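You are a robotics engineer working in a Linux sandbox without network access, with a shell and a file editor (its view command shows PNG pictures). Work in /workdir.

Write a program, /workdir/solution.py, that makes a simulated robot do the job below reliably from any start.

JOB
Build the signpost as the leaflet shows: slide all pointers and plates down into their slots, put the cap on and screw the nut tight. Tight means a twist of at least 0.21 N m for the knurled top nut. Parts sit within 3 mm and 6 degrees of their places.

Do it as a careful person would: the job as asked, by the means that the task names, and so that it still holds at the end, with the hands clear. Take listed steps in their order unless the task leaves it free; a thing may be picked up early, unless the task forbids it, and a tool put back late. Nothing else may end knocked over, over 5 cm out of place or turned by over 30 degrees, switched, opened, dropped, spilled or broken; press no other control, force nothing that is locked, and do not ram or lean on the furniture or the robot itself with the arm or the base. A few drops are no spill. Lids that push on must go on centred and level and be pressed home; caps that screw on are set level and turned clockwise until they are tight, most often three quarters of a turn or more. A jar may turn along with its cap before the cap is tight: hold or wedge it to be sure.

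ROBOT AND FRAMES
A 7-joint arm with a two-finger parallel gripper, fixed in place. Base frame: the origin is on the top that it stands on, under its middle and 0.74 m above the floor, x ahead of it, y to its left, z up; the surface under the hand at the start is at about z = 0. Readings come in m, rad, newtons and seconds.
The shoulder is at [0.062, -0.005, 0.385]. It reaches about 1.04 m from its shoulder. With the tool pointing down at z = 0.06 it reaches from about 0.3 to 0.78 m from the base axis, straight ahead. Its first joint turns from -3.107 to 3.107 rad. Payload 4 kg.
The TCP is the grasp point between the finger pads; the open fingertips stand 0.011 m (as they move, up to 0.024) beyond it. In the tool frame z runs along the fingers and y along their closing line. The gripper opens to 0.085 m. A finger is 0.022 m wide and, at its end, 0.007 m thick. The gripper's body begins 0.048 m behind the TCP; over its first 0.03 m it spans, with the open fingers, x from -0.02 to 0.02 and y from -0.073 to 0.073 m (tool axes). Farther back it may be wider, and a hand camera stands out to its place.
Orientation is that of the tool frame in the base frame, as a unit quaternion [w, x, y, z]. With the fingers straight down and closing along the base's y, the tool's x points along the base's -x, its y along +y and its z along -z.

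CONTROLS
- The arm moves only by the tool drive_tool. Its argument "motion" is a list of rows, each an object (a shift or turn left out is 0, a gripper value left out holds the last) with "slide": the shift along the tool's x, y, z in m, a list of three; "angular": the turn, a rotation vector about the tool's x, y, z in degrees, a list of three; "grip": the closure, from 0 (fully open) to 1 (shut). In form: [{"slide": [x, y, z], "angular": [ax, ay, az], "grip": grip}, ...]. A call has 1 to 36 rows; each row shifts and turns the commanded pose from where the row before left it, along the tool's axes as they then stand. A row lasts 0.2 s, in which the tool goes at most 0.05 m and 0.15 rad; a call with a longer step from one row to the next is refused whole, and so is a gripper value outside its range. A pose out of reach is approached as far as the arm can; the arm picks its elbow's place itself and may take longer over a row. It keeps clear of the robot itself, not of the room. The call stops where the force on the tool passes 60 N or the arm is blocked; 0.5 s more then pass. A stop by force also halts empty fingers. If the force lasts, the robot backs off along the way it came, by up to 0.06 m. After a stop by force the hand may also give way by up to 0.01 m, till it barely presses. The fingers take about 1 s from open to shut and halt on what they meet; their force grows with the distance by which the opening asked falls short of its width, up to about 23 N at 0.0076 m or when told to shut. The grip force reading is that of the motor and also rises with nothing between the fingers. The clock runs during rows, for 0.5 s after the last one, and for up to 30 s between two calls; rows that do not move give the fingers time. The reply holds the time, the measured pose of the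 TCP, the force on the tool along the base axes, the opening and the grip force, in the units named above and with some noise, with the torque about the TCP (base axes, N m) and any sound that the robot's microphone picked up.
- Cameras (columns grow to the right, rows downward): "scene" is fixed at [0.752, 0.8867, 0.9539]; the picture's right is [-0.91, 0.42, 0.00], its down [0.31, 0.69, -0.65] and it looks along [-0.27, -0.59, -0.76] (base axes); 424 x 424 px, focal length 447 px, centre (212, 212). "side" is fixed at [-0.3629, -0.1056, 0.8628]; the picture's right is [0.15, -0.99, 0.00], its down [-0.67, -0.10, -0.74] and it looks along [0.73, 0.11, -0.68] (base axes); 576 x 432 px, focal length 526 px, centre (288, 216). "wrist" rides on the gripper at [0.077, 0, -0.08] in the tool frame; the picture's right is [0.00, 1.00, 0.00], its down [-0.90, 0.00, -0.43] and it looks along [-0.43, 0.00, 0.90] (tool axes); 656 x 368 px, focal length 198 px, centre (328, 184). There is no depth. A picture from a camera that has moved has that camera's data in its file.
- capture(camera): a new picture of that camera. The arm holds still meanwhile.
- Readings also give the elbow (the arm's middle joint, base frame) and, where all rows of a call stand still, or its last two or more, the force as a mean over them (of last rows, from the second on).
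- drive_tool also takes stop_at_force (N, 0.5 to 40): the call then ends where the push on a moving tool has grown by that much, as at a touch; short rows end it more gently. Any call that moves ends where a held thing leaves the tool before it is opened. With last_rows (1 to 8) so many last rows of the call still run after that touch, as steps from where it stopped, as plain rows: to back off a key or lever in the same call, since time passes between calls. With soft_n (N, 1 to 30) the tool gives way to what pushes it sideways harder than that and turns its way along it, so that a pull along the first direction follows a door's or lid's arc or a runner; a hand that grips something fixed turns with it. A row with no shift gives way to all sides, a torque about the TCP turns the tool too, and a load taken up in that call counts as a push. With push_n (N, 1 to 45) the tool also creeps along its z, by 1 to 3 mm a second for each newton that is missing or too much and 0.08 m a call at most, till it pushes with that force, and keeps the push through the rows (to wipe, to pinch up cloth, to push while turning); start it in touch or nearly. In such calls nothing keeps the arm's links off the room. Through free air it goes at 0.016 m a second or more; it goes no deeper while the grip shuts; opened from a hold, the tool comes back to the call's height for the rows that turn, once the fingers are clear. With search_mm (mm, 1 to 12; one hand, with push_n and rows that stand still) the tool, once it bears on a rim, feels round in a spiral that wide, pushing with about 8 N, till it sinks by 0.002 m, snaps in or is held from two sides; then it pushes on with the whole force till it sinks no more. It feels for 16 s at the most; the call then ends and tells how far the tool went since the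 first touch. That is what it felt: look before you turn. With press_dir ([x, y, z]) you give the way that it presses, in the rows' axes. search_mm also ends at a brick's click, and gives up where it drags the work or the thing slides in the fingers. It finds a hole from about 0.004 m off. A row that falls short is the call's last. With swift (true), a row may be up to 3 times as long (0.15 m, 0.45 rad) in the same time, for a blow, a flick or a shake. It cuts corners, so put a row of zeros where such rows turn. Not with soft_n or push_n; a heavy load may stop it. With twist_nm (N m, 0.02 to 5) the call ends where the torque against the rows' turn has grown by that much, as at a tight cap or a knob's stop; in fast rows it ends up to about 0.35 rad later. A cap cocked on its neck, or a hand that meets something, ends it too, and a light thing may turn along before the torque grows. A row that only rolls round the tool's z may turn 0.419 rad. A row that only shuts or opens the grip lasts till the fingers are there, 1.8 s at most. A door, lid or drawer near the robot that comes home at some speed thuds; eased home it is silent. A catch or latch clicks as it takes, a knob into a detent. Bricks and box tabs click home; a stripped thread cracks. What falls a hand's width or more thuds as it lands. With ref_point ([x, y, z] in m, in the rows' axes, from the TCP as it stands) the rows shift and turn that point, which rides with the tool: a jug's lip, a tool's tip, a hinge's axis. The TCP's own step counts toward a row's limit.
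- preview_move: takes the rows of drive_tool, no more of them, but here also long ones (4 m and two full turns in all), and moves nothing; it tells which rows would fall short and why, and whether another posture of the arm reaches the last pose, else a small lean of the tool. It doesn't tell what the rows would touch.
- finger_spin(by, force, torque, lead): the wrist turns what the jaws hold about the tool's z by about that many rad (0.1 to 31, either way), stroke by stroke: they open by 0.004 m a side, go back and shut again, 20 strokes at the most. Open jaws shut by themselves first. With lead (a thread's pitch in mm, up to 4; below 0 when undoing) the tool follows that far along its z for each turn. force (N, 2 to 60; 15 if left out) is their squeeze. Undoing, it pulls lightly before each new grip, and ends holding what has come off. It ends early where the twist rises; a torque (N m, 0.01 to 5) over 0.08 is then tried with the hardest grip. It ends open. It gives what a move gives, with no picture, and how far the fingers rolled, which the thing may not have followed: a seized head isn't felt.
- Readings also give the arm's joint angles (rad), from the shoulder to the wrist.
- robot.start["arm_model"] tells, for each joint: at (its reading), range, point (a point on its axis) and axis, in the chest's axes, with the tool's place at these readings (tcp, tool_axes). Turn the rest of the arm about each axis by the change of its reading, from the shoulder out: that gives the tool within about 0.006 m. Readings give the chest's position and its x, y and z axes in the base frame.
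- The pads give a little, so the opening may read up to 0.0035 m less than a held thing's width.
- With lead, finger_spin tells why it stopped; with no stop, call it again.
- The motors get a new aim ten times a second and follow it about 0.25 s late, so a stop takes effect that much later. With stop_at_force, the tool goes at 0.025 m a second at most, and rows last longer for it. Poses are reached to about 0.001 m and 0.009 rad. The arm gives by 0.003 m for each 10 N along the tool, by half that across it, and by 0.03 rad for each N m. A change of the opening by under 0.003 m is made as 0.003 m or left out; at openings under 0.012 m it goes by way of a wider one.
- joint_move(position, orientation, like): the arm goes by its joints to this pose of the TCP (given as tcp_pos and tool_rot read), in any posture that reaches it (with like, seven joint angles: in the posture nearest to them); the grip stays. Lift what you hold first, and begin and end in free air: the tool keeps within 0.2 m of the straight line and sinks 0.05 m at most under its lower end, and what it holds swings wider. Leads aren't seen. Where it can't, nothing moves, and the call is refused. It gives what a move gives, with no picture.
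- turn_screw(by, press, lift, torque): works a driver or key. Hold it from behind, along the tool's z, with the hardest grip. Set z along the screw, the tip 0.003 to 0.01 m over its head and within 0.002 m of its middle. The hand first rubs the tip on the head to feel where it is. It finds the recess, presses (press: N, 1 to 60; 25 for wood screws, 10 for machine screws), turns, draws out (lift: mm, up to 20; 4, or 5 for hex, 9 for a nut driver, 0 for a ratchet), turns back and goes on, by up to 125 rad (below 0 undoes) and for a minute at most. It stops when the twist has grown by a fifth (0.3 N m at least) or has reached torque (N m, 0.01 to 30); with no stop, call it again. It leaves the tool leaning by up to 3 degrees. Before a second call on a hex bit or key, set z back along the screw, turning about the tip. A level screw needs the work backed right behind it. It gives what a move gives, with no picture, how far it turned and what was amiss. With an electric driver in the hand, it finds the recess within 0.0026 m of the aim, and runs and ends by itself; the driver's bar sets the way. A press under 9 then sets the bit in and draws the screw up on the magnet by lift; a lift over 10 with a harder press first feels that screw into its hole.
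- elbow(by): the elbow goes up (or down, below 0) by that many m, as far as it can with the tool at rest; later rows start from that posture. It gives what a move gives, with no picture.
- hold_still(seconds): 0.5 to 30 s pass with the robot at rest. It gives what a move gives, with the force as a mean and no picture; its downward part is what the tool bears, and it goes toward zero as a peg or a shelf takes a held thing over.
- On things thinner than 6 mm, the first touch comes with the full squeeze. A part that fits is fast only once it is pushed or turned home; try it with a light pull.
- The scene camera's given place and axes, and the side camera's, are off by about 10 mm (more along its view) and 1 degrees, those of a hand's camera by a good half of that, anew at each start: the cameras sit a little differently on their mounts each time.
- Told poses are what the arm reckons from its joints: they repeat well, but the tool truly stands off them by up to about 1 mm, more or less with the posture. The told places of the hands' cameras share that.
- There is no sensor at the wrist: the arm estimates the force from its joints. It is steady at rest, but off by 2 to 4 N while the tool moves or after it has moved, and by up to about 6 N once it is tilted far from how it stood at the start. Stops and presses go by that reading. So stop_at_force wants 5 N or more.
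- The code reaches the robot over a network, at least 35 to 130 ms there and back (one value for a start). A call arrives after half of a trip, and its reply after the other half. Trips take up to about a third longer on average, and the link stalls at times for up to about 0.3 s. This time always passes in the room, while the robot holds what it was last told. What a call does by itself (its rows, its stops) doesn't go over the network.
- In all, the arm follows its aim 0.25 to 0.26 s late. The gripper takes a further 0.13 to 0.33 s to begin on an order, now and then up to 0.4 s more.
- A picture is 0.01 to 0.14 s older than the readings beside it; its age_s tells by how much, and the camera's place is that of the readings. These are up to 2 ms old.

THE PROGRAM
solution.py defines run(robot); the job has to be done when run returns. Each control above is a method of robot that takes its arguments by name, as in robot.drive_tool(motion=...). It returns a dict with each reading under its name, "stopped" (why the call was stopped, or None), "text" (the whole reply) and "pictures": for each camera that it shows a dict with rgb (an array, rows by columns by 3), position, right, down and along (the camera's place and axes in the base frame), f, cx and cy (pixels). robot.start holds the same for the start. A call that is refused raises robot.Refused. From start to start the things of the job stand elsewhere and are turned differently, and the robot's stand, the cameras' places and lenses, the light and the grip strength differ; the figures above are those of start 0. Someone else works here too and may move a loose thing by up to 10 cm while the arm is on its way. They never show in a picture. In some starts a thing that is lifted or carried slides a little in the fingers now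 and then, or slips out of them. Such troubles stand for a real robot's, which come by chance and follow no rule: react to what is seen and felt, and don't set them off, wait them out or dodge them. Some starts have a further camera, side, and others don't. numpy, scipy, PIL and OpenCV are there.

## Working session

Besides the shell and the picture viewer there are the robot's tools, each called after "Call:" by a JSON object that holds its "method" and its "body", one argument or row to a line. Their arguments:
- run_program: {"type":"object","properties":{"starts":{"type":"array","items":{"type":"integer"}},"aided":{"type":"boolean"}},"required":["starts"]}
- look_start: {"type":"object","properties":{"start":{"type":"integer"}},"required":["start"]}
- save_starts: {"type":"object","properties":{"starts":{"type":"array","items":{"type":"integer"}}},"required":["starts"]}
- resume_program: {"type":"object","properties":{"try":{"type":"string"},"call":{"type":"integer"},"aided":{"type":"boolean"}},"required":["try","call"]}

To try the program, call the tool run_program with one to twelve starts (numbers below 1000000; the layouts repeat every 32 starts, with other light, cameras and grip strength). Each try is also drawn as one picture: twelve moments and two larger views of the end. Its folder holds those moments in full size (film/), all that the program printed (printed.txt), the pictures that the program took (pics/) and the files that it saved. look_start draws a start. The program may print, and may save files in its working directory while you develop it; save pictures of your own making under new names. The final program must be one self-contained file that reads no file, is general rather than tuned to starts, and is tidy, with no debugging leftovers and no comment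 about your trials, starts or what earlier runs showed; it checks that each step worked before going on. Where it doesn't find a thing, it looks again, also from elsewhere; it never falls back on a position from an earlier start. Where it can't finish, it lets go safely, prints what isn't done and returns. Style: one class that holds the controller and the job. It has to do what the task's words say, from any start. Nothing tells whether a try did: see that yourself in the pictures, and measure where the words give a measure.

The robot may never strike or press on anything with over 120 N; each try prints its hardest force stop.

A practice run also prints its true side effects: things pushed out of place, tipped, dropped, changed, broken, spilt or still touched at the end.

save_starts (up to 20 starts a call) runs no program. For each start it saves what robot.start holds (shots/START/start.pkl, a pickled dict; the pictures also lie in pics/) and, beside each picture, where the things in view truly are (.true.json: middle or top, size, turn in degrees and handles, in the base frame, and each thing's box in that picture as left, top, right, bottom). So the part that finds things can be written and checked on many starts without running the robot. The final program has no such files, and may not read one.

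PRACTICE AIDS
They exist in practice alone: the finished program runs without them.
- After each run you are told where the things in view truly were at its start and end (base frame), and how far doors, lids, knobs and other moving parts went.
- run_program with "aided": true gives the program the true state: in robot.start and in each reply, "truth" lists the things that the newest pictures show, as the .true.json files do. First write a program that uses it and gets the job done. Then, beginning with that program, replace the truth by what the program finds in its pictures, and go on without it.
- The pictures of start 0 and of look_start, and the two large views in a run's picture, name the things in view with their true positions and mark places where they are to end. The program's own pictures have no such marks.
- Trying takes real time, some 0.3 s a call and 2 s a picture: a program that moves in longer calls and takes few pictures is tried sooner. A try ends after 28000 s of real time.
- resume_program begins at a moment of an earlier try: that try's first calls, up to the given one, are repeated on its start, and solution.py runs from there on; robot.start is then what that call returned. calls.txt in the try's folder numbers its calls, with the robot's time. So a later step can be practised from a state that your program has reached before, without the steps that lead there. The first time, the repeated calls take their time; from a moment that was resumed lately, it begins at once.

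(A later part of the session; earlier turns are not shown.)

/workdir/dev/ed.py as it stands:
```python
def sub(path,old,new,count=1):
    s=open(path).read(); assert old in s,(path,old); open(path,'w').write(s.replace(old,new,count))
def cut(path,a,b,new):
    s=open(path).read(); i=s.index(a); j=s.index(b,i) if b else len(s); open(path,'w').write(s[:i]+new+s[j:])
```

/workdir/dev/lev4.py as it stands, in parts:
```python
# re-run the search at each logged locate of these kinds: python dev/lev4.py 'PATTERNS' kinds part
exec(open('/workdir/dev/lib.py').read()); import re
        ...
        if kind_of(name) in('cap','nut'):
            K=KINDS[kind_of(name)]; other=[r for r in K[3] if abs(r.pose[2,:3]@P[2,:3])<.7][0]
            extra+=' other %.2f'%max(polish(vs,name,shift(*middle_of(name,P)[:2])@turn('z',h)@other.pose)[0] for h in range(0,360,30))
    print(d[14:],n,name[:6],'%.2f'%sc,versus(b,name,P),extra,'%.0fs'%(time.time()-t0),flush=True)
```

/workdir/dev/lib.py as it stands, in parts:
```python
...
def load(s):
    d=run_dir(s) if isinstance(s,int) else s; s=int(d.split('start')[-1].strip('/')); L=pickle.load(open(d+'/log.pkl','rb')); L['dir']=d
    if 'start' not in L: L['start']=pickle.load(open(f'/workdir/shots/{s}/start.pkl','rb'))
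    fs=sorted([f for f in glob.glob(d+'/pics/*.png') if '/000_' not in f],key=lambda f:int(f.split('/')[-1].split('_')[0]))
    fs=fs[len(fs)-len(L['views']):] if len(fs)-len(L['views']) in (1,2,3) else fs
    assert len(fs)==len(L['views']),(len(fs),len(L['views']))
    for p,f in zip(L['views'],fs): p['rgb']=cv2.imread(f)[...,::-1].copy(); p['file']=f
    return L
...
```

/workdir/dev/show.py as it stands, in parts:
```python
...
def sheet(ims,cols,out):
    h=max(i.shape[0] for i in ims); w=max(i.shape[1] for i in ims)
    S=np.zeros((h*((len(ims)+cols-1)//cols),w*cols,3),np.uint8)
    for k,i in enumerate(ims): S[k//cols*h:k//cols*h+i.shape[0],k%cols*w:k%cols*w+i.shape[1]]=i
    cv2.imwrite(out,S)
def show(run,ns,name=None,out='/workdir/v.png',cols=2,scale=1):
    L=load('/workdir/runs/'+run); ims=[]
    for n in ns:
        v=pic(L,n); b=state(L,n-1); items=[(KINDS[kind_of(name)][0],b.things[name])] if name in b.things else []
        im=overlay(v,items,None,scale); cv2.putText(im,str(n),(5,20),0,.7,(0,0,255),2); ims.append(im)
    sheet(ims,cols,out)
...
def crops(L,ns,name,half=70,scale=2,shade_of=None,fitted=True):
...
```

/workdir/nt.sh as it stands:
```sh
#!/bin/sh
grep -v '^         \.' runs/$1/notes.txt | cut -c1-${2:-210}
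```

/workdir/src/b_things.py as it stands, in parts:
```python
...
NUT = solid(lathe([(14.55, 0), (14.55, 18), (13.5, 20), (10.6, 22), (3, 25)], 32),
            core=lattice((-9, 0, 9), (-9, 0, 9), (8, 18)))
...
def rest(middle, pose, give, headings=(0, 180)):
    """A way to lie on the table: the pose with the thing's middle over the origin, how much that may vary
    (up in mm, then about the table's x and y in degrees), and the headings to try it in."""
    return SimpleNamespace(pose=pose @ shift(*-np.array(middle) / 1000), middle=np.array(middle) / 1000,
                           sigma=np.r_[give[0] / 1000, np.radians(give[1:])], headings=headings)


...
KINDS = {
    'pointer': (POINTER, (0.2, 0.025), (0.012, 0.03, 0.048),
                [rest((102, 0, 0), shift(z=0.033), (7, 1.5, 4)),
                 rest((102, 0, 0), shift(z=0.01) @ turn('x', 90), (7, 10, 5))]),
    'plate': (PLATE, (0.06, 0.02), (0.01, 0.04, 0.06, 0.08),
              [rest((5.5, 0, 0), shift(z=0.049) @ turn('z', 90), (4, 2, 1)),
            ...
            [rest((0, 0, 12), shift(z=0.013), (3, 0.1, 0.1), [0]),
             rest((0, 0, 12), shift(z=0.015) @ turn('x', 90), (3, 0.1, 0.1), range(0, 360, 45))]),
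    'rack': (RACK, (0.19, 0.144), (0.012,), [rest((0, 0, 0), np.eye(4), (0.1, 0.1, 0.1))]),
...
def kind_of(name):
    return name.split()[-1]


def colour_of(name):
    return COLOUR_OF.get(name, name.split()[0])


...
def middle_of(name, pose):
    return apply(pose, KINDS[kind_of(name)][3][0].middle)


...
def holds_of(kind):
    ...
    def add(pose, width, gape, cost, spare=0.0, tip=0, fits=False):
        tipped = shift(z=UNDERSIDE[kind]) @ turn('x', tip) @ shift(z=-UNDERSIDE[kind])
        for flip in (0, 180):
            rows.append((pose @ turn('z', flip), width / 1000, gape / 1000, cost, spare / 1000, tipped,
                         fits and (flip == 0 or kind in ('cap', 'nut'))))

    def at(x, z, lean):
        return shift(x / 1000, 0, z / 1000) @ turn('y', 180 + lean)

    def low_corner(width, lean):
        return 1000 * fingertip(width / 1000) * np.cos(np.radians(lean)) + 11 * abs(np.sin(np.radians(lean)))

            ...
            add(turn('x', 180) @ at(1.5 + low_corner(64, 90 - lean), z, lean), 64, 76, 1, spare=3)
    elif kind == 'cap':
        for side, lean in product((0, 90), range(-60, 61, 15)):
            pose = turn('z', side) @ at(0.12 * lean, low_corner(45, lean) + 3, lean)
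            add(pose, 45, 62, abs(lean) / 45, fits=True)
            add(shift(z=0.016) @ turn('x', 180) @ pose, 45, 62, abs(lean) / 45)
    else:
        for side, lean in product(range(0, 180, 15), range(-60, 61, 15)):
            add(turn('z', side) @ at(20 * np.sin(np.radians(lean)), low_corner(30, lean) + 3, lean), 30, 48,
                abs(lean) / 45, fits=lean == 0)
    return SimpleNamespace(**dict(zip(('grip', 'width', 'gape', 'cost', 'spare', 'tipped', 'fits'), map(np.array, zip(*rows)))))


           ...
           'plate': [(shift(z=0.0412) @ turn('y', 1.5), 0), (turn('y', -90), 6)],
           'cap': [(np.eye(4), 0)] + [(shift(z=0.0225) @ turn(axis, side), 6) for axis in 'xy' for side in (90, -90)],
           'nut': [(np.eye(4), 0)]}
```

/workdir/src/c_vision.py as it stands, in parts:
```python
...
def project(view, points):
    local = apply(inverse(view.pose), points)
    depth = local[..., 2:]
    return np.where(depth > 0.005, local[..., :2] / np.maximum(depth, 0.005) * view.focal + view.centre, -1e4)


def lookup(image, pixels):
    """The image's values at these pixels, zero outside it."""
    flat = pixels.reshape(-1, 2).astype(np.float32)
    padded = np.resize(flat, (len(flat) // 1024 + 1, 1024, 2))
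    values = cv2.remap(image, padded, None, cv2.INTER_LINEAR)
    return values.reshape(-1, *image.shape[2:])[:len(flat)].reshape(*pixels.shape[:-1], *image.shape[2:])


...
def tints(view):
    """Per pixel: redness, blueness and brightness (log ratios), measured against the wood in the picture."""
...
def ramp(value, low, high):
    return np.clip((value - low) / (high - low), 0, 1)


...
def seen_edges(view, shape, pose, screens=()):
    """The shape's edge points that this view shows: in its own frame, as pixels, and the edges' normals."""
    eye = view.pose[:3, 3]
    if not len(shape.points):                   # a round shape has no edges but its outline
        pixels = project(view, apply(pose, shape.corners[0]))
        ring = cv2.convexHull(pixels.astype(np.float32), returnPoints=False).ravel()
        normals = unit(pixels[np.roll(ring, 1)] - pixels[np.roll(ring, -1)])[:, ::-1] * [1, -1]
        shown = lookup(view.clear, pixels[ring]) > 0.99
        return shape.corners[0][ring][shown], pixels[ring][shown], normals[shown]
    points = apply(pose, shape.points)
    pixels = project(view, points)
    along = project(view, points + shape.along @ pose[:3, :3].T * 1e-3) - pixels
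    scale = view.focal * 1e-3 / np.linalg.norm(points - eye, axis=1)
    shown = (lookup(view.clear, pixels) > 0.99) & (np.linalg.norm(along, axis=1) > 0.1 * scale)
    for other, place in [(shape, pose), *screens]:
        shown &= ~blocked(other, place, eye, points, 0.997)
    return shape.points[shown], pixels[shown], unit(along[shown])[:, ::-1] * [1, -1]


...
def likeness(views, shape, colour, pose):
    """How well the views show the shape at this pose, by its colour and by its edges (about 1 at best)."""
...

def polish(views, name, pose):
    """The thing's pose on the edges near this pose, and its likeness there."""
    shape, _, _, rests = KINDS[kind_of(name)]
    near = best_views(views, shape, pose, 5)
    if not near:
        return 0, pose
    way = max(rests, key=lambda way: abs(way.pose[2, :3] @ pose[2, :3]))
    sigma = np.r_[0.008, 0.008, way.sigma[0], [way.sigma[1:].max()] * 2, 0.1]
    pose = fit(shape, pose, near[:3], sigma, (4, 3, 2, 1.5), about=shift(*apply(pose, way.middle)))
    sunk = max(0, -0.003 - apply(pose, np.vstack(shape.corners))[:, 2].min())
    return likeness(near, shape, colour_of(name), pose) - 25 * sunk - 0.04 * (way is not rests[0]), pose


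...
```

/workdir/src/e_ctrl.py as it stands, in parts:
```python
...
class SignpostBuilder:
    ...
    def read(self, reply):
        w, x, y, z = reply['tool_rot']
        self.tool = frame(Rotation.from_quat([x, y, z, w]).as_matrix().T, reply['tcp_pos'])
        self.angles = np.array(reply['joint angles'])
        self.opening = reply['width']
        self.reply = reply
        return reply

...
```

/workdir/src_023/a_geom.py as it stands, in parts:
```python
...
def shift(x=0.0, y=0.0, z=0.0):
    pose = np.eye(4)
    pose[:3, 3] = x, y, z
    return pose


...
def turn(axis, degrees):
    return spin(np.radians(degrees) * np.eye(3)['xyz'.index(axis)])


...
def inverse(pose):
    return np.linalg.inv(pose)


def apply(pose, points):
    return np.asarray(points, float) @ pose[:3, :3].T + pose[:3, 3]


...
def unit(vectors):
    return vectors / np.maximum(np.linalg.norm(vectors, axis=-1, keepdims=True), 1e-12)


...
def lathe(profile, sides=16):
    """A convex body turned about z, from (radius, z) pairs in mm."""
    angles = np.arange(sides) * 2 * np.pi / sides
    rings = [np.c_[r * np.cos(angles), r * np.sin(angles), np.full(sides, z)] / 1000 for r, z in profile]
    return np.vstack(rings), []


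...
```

```bash
cd /workdir && ./nt.sh 026_start2 170 | grep -v -E 'changed by as much|let go|POSTURE'
```

```text
[ 245| 149] 100 locate snowflake plate d[1 0 0] yaw1 tilt1/0 0.8 
[ 264| 167] 109  picked (x10 z26 l30) last [0.42, 1, 0.59]
[ 270| 180] 117  gauge (x10 z26 l30) w 0.0641 [-5.7  0.2 11.7 -0.   0.2 -0. ] d[0 1 4] yaw1 tilt0/1 m 0.56
[ 280| 194] 130   steps 9 sight [0.2 0.2] [0.1 0.5] [0.  0.4]
[ 298| 213] 136 height snowflake plate 0.0 d[-1  0  0] yaw0 tilt0/0
[ 306| 221] 141 locate house name plate d[1 0 0] yaw1 tilt1/0 0.77 
[ 319| 233] 148  picked (x10 z26 l-0) last [0.77, 1, 0.64]
[ 329| 243] 154 TOSSED house name plate [ 0.558 -0.001  0.049]
[ 352| 264] 165 locate house name plate d[ 0  1 -1] yaw-62 tilt90/90 0.83 
[ 370| 287] 169 locate house name plate d[ 0  1 -1] yaw121 tilt90/90 0.81 
[ 381| 298] 176  picked (x-18 z0 l-50*) last [0.78, 1, 0.62]
[ 385| 305] call 177 joint_move STOPPED the held thing left the tool; the commanded pose is now the measured one
[ 385| 305] 177 SETBACK the arm stopped: the held thing left the tool; the commanded pose is now the measured one @ attempt build fetch park go_to_best travel swing
[ 406| 334] 184 locate house name plate d[1 1 0] yaw57 tilt90/90 0.8 
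[ 419| 346] 191  picked (x-18 z20 l-50*) last [0.79, 1, 0.63]
[ 434| 371] 200  gauge (x-18 z20 l-50*) w 0.014 [-0.7 -0.2  0.6  0.   0.1 -0. ] d[ 0  0 -1] yaw0 tilt1/179 m 0.72
[ 442| 380] 205  parked
[ 454| 392] 212 locate house name plate d[0 0 1] yaw0 tilt180/180 0.75 
[ 471| 408] 221  picked (x22 z-20 l60*) last [0.67, 1, 0.4]
[ 484| 431] 231  gauge (x22 z-20 l60*) w 0.0641 [ 0.4 -0.1  0.8  0.2 -0.1 -0.3] d[0 0 0] yaw64 tilt90/90 m 0.79
[ 492| 440] 236  parked
[ 499| 448] 240 locate house name plate d[0 0 0] yaw-131 tilt90/90 0.88 
[ 515| 462] 249  picked (x22 z20 l50) last [0.87, 1, 0.78]
[ 525| 477] 257  gauge (x22 z20 l50) w 0.0641 [ 0.  -0.  -0.4  0.1  0.2 -0.1] d[1 0 0] yaw0 tilt0/1 m 0.71
[ 534| 490] 270   steps 9 sight [0.  0.1] [0.  0.3] [-0.1  0.2]
[ 544| 501] 275 height house name plate 1 d[0 0 0] yaw0 tilt0/0
[ 578| 537] 287 locate post cap d[-1  0  0] yaw0 tilt179/180 0.82 
[ 592| 550] 294  picked (x-4 z-11 l-30*) last [0.79, 1, 0.81]
[ 609| 579] 304  gauge (x-4 z-11 l-30*) w 0.0451 [-0.8 -0.1  0.9  0.   0.2 -0. ] d[ 0  1 -1] yaw-20 tilt90/91 m 0.92
[ 617| 587] 309  parked
[ 630| 598] 315 locate post cap d[ 0  0 -1] yaw13 tilt90/90 0.74 
[ 645| 610] 323  picked (x-5 z26 l-45) last [0.44, 1, 0.89]
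[ 661| 634] 332  gauge (x-5 z26 l-45) w 0.0451 [-1.   0.  -0.9  0.1 -0.3 -0.1] d[0 0 0] yaw-0 tilt0/2 m 0.93
[ 673| 651] 350   steps 14 sight [-0. -0.] [-0. -0.] [-0. -0.]
[ 680| 657] 355 height post cap 0.0 d[0 0 0] yaw0 tilt0/0
[ 704| 684] 364 locate knurled top nut d[ 1 -1  2] yaw-0 tilt0/90 0.73 
[ 715| 695] 371  picked (x0 z26 l-0) last [0.67, 1, 0.47]
[ 723| 710] 379  gauge (x0 z26 l-0) w 0.0249 [ 0.2  0.   0.2  0.  -0.1  0. ] d[0 0 2] yaw-0 tilt0/90 m 0.3
[ 742| 744] 394   steps 11 sight [0.1 0.2] [0.1 0.2] [-0.2  0.1]
[ 748| 755] 401  gauge (x0 z26 l-0) w 0.0249 [-1.5 -0.  -2.4  0.  -0.2 -0. ] d[ 1 -2  4] yaw-0 tilt0/90 m 0.32
[ 766| 784] 415   steps 10 sight [-0.2  0.1] [-0.1  0.1] [-0.2  0.2]
[ 780| 809] 425  gauge (x0 z26 l-0) w 0.0249 [ 0.7  0.   0.6 -0.  -0.1  0. ] d[0 1 1] yaw-0 tilt0/90 m 0.4
[ 787| 818] 430  parked
[ 787| 818] 430 SETBACK the knurled top nut would not go in @ attempt build fit_in
[ 807| 840] 436 locate knurled top nut d[ 0  0 -1] yaw0 tilt90/90 0.67 
[ 832| 858] call 446 drive_tool STOPPED stopped in row 5: the held thing left the tool; the commanded pose is now the measured one
[ 832| 858] 446 SETBACK the arm stopped: stopped in row 5: the held thing left the tool; the commanded pose is now the measured one @ attempt build fetch pick move
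[ 852| 884] 453 locate knurled top nut d[-1 -1  1] yaw0 tilt0/180 0.68 
[ 864| 896] 460  picked (x0 z26 l-0) last [0.75, 1, 0.67]
[ 874| 911] 468  gauge (x0 z26 l-0) w 0.0291 [-0.6  0.1 -0.9 -0.   0.2  0. ] d[ 0 -2  4] yaw-0 tilt0/180 m 0.68
[ 893| 938] 482   steps 10 sight [0.  0.2] [0.1 0.2] [-0.2  0. ]
[ 898| 947] 489  gauge (x0 z26 l-0) w 0.0291 [-0.5  0.1 -1.  -0.   0.2  0. ] d[ 0 -2  5] yaw-0 tilt0/180 m 0.69
[ 918| 975] 504   steps 11 sight [0.  0.2] [0.1 0.1] [-0. -0.]
[ 932| 999] 514  gauge (x0 z26 l-0) w 0.0291 [-0.5  0.1 -1.  -0.   0.2  0. ] d[ 0 -2  4] yaw-0 tilt0/180 m 0.71
[ 939|1007] 519  parked
[ 939|1007] 519 SETBACK the knurled top nut would not go in @ attempt build fit_in
[ 959|1029] 525 locate knurled top nut d[0 0 4] yaw0 tilt0/180 0.81 
[ 973|1041] 533  picked (x0 z26 l-0) last [0.8, 1, 0.76]
[ 981|1051] 541  gauge (x0 z26 l-0) w 0.03 [-0.7 -0.   0.5  0.   0.1  0. ] d[0 0 5] yaw-0 tilt0/180 m 0.8
[1000|1076] 555   steps 10 sight [-0.1 -0. ] [-0.   0.1] [-0.1  0.1]
[1005|1084] 562  gauge (x0 z26 l-0) w 0.03 [-0.7  0.   0.5  0.   0.1 -0. ] d[0 1 5] yaw0 tilt0/180 m 0.78
[1024|1108] 576   steps 10 sight [-0.2 -0. ] [-0.2 -0. ] [-0.  -0.2]
[1037|1130] 586  gauge (x0 z26 l-0) w 0.03 [-2.5  0.   2.  -0.   0.2 -0. ] d[0 3 4] yaw0 tilt0/180 m 0.82
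[1045|1138] 591  parked
[1045|1138] 591 SETBACK the knurled top nut would not go in @ attempt build fit_in
[1060|1159] 596 locate knurled top nut d[0 1 2] yaw-0 tilt0/180 0.73 
[1073|1170] 604  picked (x0 z26 l-0) last [0.77, 1, 0.78]
[1081|1183] 612  gauge (x0 z26 l-0) w 0.0297 [-0.3 -0.1 -0.7  0.   0.  -0. ] d[0 2 4] yaw-0 tilt0/180 m 0.84
[1100|1212] 626   steps 10 sight [ 0.  -0.2] [-0.  -0.2] [-0. -0.]
[1105|1222] 633  gauge (x0 z26 l-0) w 0.0297 [-0.3 -0.1 -0.7  0.   0.  -0. ] d[0 2 4] yaw0 tilt0/180 m 0.85
[1124|1252] 647   steps 10 sight [-0.1 -0. ] [0.1 0.1] [-0.   0.1]
[1137|1277] 657  gauge (x0 z26 l-0) w 0.0297 [-0.6 -0.  -0.5 -0.   0.  -0. ] d[0 3 4] yaw0 tilt0/180 m 0.85
[1144|1285] 662  parked
[1144|1285] 662 SETBACK the knurled top nut would not go in @ attempt build fit_in
[1159|1304] 667 locate knurled top nut d[0 1 1] yaw-0 tilt0/180 0.72 
[1171|1315] 675  picked (x0 z26 l-0) last [0.64, 1, 0.47]
[1178|1326] 683  gauge (x0 z26 l-0) w 0.0291 [-2.5  0.  -0.1 -0.  -0.1  0. ] d[-2  0  5] yaw-0 tilt0/180 m 0.54
[1197|1355] 697   steps 10 sight [ 0. -0.] [0. 0.] [ 0.1 -0.1]
[1202|1364] 704  gauge (x0 z26 l-0) w 0.0291 [-2.6  0.  -0.3 -0.  -0.1  0. ] d[-2  0  5] yaw0 tilt0/179 m 0.52
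[1221|1392] 718   steps 10 sight [0.  0.1] [ 0. -0.] [0.1 0. ]
[1234|1417] 727  gauge (x0 z26 l-0) w 0.0291 [-3.2 -0.   0.5  0.  -0.1 -0. ] d[-3  1  3] yaw0 tilt0/179 m 0.79
[1242|1425] 732  parked
[1242|1425] 732 SETBACK the knurled top nut would not go in @ attempt build fit_in
[1258|1446] 738 locate knurled top nut d[-1  1  0] yaw-0 tilt0/180 0.69 
[1271|1457] 746  picked (x0 z26 l-0) last [0.61, 1, 0.43]
[1278|1468] 754  gauge (x0 z26 l-0) w 0.0297 [-0.3 -0.  -4.   0.   0.   0. ] d[-1  0  5] yaw-0 tilt0/180 m 0.52
[1297|1491] 768   steps 10 sight [ 0. -0.] [ 0.1 -0. ] [ 0.1 -0.2]
[1302|1498] 775  gauge (x0 z26 l-0) w 0.0297 [-0.4 -0.  -4.   0.   0.   0. ] d[-2  0  5] yaw0 tilt0/180 m 0.54
[1321|1521] 789   steps 10 sight [ 0.1 -0.2] [-0.  -0.2] [-0.  -0.2]
[1335|1543] 799  gauge (x0 z26 l-0) w 0.0297 [-1.6  0.  -2.7  0.   0.1 -0. ] d[-3  1  4] yaw0 tilt0/180 m 0.67
[1342|1550] 804  parked
[1342|1550] 804 SETBACK the knurled top nut would not go in @ attempt build fit_in
[1359|1572] 810 locate knurled top nut d[-1  1  0] yaw-0 tilt0/180 0.7 
[1372|1583] 818  picked (x0 z26 l-0) last [0.62, 1, 0.43]
[1379|1596] 826  gauge (x0 z26 l-0) w 0.0291 [-0.8 -0.  -3.4  0.   0.  -0. ] d[-2  0  5] yaw-0 tilt0/180 m 0.57
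[1398|1625] 840   steps 10 sight [0.  0.1] [-0.   0.1] [ 0.1 -0.2]
[1403|1635] 847  gauge (x0 z26 l-0) w 0.0291 [-0.9  0.  -3.5 -0.   0.   0. ] d[-2  0  4] yaw0 tilt0/180 m 0.58
[1422|1664] 861   steps 10 sight [0.  0.2] [0. 0.] [-0. -0.]
[1435|1687] 870  gauge (x0 z26 l-0) w 0.0291 [-1.4  0.  -2.6  0.   0.   0. ] d[-2  1  3] yaw0 tilt0/180 m 0.73
[1442|1695] 875  parked
[1442|1695] 875 SETBACK the knurled top nut would not go in @ attempt build fit_in
[1458|1717] 881 locate knurled top nut d[-1  1  0] yaw0 tilt0/180 0.69 
[1472|1730] 889  picked (x0 z26 l-0) last [0.59, 1, 0.39]
[1479|1742] 897  gauge (x0 z26 l-0) w 0.0297 [-0.7 -0.  -3.9  0.   0.  -0. ] d[-2  0  5] yaw0 tilt0/180 m 0.53
[1498|1769] 911   steps 10 sight [ 0.1 -0. ] [ 0.  -0.1] [-0.1  0.1]
[1503|1778] 918  gauge (x0 z26 l-0) w 0.0297 [-0.7 -0.  -4.   0.   0.  -0. ] d[-2  0  5] yaw-0 tilt0/180 m 0.54
[1522|1804] 932   steps 10 sight [-0. -0.] [ 0. -0.] [0. 0.]
[1535|1825] 941  gauge (x0 z26 l-0) w 0.0297 [-1.1 -0.  -3.4  0.   0.1 -0. ] d[-2  1  4] yaw-0 tilt0/180 m 0.71
[1542|1833] 946  parked
[1542|1833] 946 SETBACK the knurled top nut would not go in @ attempt build fit_in
[1559|1854] 952 locate knurled top nut d[-1  1 -1] yaw-0 tilt0/180 0.7 
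[1572|1867] 960  picked (x0 z26 l0) last [0.57, 1, 0.36]
[1574|1870] call 961 joint_move STOPPED the held thing left the tool; the commanded pose is now the measured one
[1574|1870] 961 SETBACK the arm stopped: the held thing left the tool; the commanded pose is now the measured one @ attempt build fit_in over_seat go_to_best travel swing
[1576|1872] end 3
```

```bash
cd /workdir && export OMP_NUM_THREADS=1 && python - <<'EOF'
exec(open('/workdir/dev/show.py').read())
L=load('/workdir/runs/026_start2'); n='knurled top nut'
def two(L,k): return [p['n'] for p in L['views'] if p['n']<=k][-2:]
ims=crops(L,sum((two(L,k) for k in (364,436,453,525,596,667)),[]),n,30,4,fitted=False)
for r,k in (('023_start1',431),('023_start12',481),('023_start13',437),('023_start3',605),('023_start4',411),('023_start5',497)):
    L=load('/workdir/runs/'+r); ims+=crops(L,two(L,k),n,30,4,fitted=False)
sheet(ims,8,'/workdir/v.png')
EOF
```

```text
(no output)
```

View /workdir/v.png

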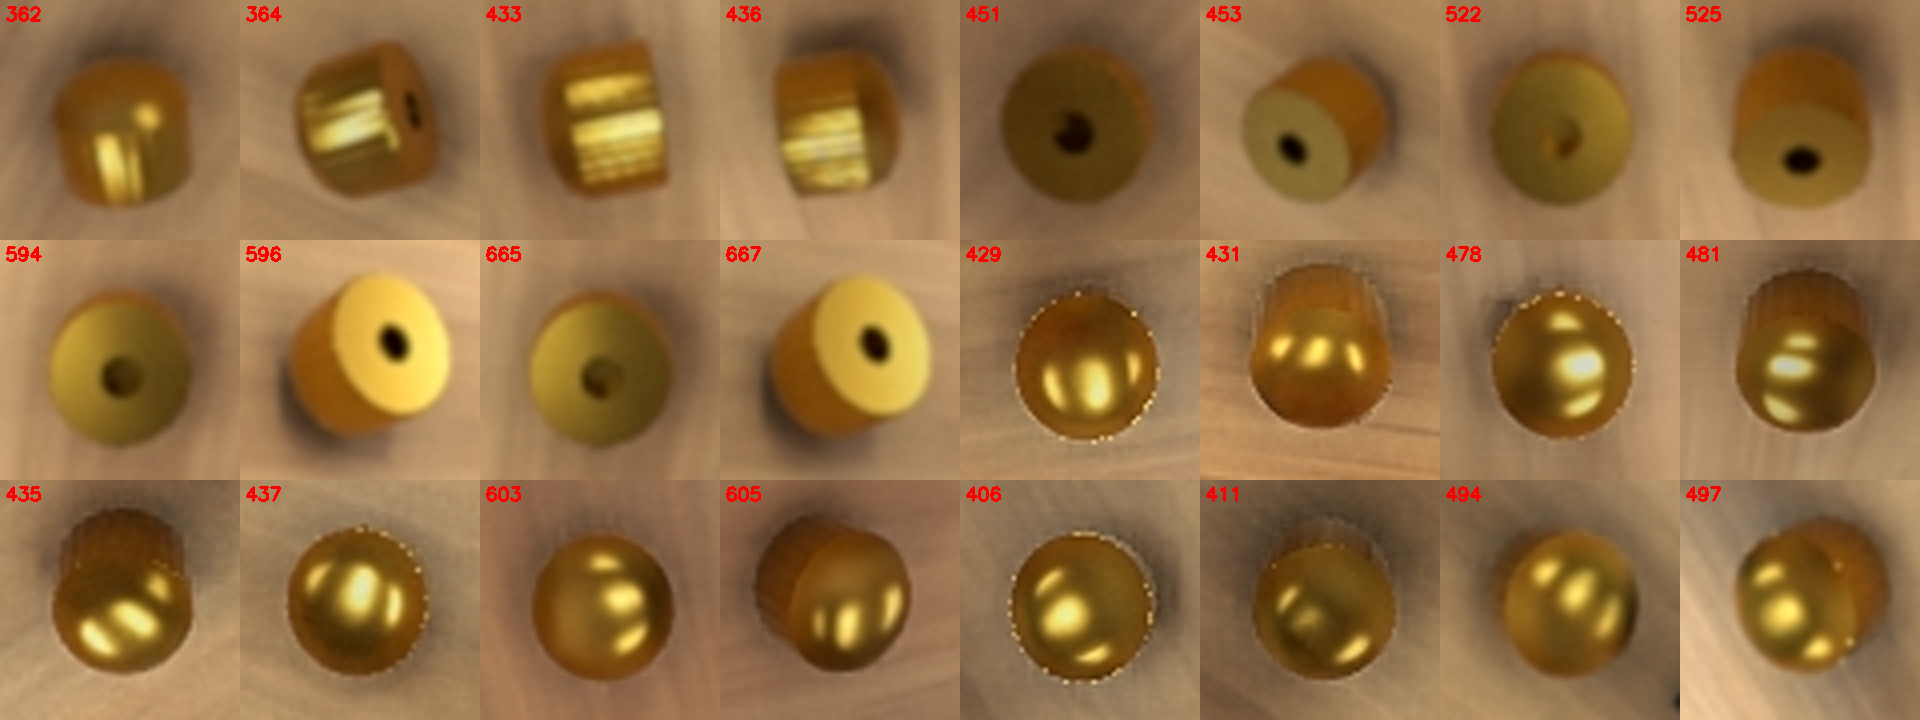

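```bash
cd /workdir && export OMP_NUM_THREADS=1 OPENBLAS_NUM_THREADS=1 && python - <<'EOF'
exec(open('dev/ed.py').read())
T='src/b_things.py'; V='src/c_vision.py'; F='src/f_look.py'
cut(V,"        pixels = project(view, apply(pose, shape.corners[0]))\n","    points = apply(pose, shape.points)","""        pixels = project(view, apply(pose, shape.corners[0]))
        ring = cv2.convexHull(pixels.astype(np.float32), returnPoints=False).ravel()
        ring = np.r_[ring, ring[0]]
        run = np.r_[0, np.linalg.norm(np.diff(pixels[ring], axis=0), axis=1).cumsum()]
        own = np.array([np.interp(np.arange(48) / 48 * run[-1], run, values) for values in shape.corners[0][ring].T]).T
        pixels = project(view, apply(pose, own))
        normals = unit(np.roll(pixels, 1, axis=0) - np.roll(pixels, -1, axis=0))[:, ::-1] * [1, -1]
        shown = lookup(view.clear, pixels) > 0.99
        return own[shown], pixels[shown], normals[shown]
""")
sub(V,"def polish(views","""def hole_shown(views, pose):
    \"\"\"How clearly the views that face the nut's underside show a dark hole in it, each from -1 to 1.\"\"\"
    marks, total = apply(pose, np.vstack([np.zeros(3), lathe([(7.5, 0)], 8)[0]])), 0
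    for view in views:
        facing = -unit(apply(inverse(pose), view.pose[:3, 3]))[2]
        middle, *ring = lookup(tints(view), project(view, marks))[:, 2]
        total += ramp(facing, 0.2, 0.5) * np.clip(4 * (min(ring) - middle), -1, 1)
    return total


def polish(views""")
sub(V,"""    return likeness(near, shape, colour_of(name), pose) - 25 * sunk - 0.04 * (way is not rests[0]), pose
""","""    score = likeness(near, shape, colour_of(name), pose) - 25 * sunk - 0.03 * (way is not rests[0])
    return score + (0.15 * hole_shown(near, pose) / len(near) if shape is NUT else 0), pose
""")
sub(V,"way = max(rests, key=lambda way: abs(way.pose[2, :3] @ pose[2, :3]))","way = max(rests, key=lambda way: abs(0.01 + way.pose[2, :3] @ pose[2, :3]))")
sub(T,"""range(0, 360, 45))]),""","""range(0, 360, 45)),
             rest((0, 0, 12), shift(z=0.013) @ turn('x', 180), (3, 0.1, 0.1), [0])]),""")
sub(T,"""            add(turn('z', side) @ at(20 * np.sin(np.radians(lean)), low_corner(30, lean) + 3, lean), 30, 48,
                abs(lean) / 45, fits=lean == 0)
""","""            x, z = 20 * np.sin(np.radians(lean)), low_corner(30, lean)
            add(turn('z', side) @ at(x, z + 3, lean), 30, 48, abs(lean) / 45, fits=lean == 0)
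            if side % 90 == 0:
                add(shift(z=0.025) @ turn('x', 180) @ turn('z', side) @ at(x, z + 5, lean), 30, 48, abs(lean) / 45)
""")
cut(T,"           'cap': [(np.eye(4), 0)]",None,"""           **{kind: [(np.eye(4), 0)] + [(shift(z=half) @ turn(axis, side), 6) for axis in 'xy' for side in (90, -90)]
              for kind, half in (('cap', 0.0225), ('nut', 0.015))}}
""")
s=open('dev/lev4.py').read()
a=s.index("            K=KINDS"); b=s.index("    print(d[14:]")
s=s[:a]+"""            K=KINDS[kind_of(name)]
            extra=' '.join('%.2f'%max(polish(vs,name,shift(*middle_of(name,P)[:2])@turn('z',h)@r.pose)[0] for h in range(0,360,30)) for r in K[3])+' axis %s tyaw %s'%(P[:3,2].round(1),b.robot.truth[name]['yaw'])
"""+s[b:]
open('dev/lev4.py','w').write(s)
EOF
(python dev/lev4.py '026* 025* 023* 021*' nut 0 > /tmp/a0 & python dev/lev4.py '026* 025* 023* 021*' nut 1 > /tmp/a1; wait); cat /tmp/a0 /tmp/a1 | sort | sed 's/_start/:/; s/knurle //; s/yaw-\?0 //'
```

```text
021:0 407 0.84 d[ 0  0 -1] tilt0/0 0.84 0.68 0.56 axis [ 0. -0.  1.] tyaw -120.0 1s
021:0 420 0.86 d[1 0 0] tilt0/0 0.85 0.69 0.56 axis [0. 0. 1.] tyaw -119.0 1s
021:7 414 0.78 d[-1  0 -1] tilt0/0 0.80 0.62 0.47 axis [0. 0. 1.] tyaw -80.0 1s
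021:7 436 0.84 d[-1  0 -1] tilt0/0 0.84 0.65 0.49 axis [ 0. -0.  1.] tyaw -81.0 1s
021:8 400 0.85 d[0 0 0] tilt0/0 0.83 0.69 0.48 axis [0. 0. 1.] tyaw -9.0 1s
021:8 413 0.81 d[ 1 -1 -1] tilt0/0 0.83 0.69 0.46 axis [-0. -0.  1.] tyaw -9.0 1s
021:8 94 0.86 d[0 0 0] tilt0/0 0.86 0.69 0.50 axis [ 0. -0.  1.] tyaw -66.0 1s
023:1 431 0.81 d[ 0 -1 -1] tilt0/0 0.81 0.64 0.55 axis [0. 0. 1.] tyaw 101.0 1s
023:12 481 0.84 d[0 0 0] tilt0/0 0.83 0.68 0.48 axis [0. 0. 1.] tyaw -31.0 1s
023:12 500 0.79 d[ 0  0 -1] tilt0/0 0.79 0.65 0.45 axis [-0.  0.  1.] tyaw -33.0 1s
023:13 423 0.85 d[ 0  0 -1] tilt0/0 0.84 0.69 0.55 axis [-0.  0.  1.] tyaw 134.0 1s
023:13 437 0.83 d[0 0 0] tilt0/0 0.83 0.72 0.58 axis [ 0. -0.  1.] tyaw 134.0 1s
023:19 47 0.80 d[ 0 -1  0] tilt0/0 0.82 0.66 0.53 axis [ 0. -0.  1.] tyaw 74.0 1s
023:2 423 0.79 d[ 0  1 -1] tilt0/0 0.79 0.68 0.47 axis [-0.  0.  1.] tyaw -33.0 1s
023:3 35 0.87 d[ 0  0 -1] tilt0/0 0.85 0.70 0.52 axis [0. 0. 1.] tyaw -117.0 1s
023:3 605 0.87 d[ 0  0 -1] tilt0/0 0.88 0.73 0.56 axis [0. 0. 1.] tyaw -103.0 1s
023:4 411 0.80 d[ 1  1 -1] tilt0/0 0.79 0.69 0.53 axis [-0. -0.  1.] tyaw 156.0 1s
023:5 497 0.82 d[ 0  0 -1] tilt0/0 0.82 0.72 0.46 axis [-0. -0.  1.] tyaw -48.0 1s
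023:5 522 0.81 d[-1  0 -1] tilt0/0 0.79 0.68 0.51 axis [ 0. -0.  1.] tyaw -75.0 1s
023:5 543 0.78 d[-1  0 -1] tilt0/0 0.77 0.65 0.52 axis [-0.  0.  1.] tyaw 33.0 1s
023:9 498 0.79 d[0 0 1] tilt0/0 0.80 0.71 0.62 axis [-0. -0.  1.] tyaw -143.0 1s
023:9 523 0.82 d[ 0 -1  0] tilt0/0 0.81 0.67 0.53 axis [-0.  0.  1.] tyaw -85.0 1s
025:2 59 0.81 d[0 1 0] tilt0/0 0.81 0.70 0.53 axis [0. 0. 1.] tyaw -33.0 1s
025:2 94 0.76 d[1 1 1] tilt90/90 0.66 0.76 0.42 axis [-0.4  0.9  0. ] tyaw 25.0 2s
026:2 364 0.79 d[-1  1  0] tilt90/90 0.66 0.78 0.51 axis [-0.6  0.8  0. ] tyaw 37.0 1s
026:2 436 0.70 d[-1  0  0] tilt90/90 0.65 0.70 0.47 axis [-1. -0.  0.] tyaw 90.0 1s
026:2 453 0.86 d[-1  0 -1] tilt180/180 0.70 0.64 0.86 axis [-0. -0. -1.] tyaw 98.0 1s
026:2 525 0.90 d[ 0  0 -1] tilt180/180 0.79 0.71 0.89 axis [ 0. -0. -1.] tyaw 103.0 1s
026:2 596 0.91 d[ 0  0 -1] tilt180/180 0.74 0.69 0.91 axis [-0. -0. -1.] tyaw 92.0 1s
026:2 667 0.89 d[ 0  0 -1] tilt180/180 0.75 0.68 0.89 axis [ 0. -0. -1.] tyaw 70.0 1s
026:2 738 0.84 d[ 0  0 -1] tilt180/180 0.68 0.60 0.82 axis [ 0.  0. -1.] tyaw 43.0 1s
026:2 810 0.70 d[-1  1  0] tilt0/180 0.70 0.60 0.79 axis [-0.  0.  1.] tyaw 25.0 1s
026:2 881 0.80 d[ 0  0 -1] tilt180/180 0.69 0.60 0.79 axis [ 0.  0. -1.] tyaw 13.0 1s
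026:2 952 0.81 d[ 0  0 -1] tilt180/180 0.70 0.60 0.80 axis [-0.  0. -1.] tyaw -6.0 1s
```

```bash
cd /workdir && ls && wc -l src/*.py && cat mk.sh nt.sh sb.sh && ls tries 2>/dev/null | tail -20
```

```text
__pycache__
dev
mk.sh
nt.sh
pics
runs
sb.sh
shots
solution.py
src
src_022
src_023
start0
tmp
tools.py
v.png
   136 src/a_geom.py
   268 src/b_things.py
   495 src/c_vision.py
   129 src/d_arm.py
   236 src/e_ctrl.py
   249 src/f_look.py
   440 src/g_job.py
  1953 total
#!/bin/sh
cd /workdir; cat src/*.py dev/debug.py dev/trace.py "$@" > solution.py; python -m py_compile solution.py
#!/bin/sh
grep -v '^         \.' runs/$1/notes.txt | cut -c1-${2:-210}
#!/bin/sh
# setbacks etc. of a batch
for d in runs/$1_start*; do echo "== ${d#runs/}"; grep -E 'SETBACK|REFUSED|POSTURE|PRESSED|Traceback|Error|survey|SOUND|STOPPED' $d/notes.txt | grep -v -E 'changed by as much|torque asked|survey$' | sed 's/; the commanded pose is now the measured one//; s/@ attempt//; s/|.\{4\}\]/]/' | cut -c1-${2:-200}; done
```

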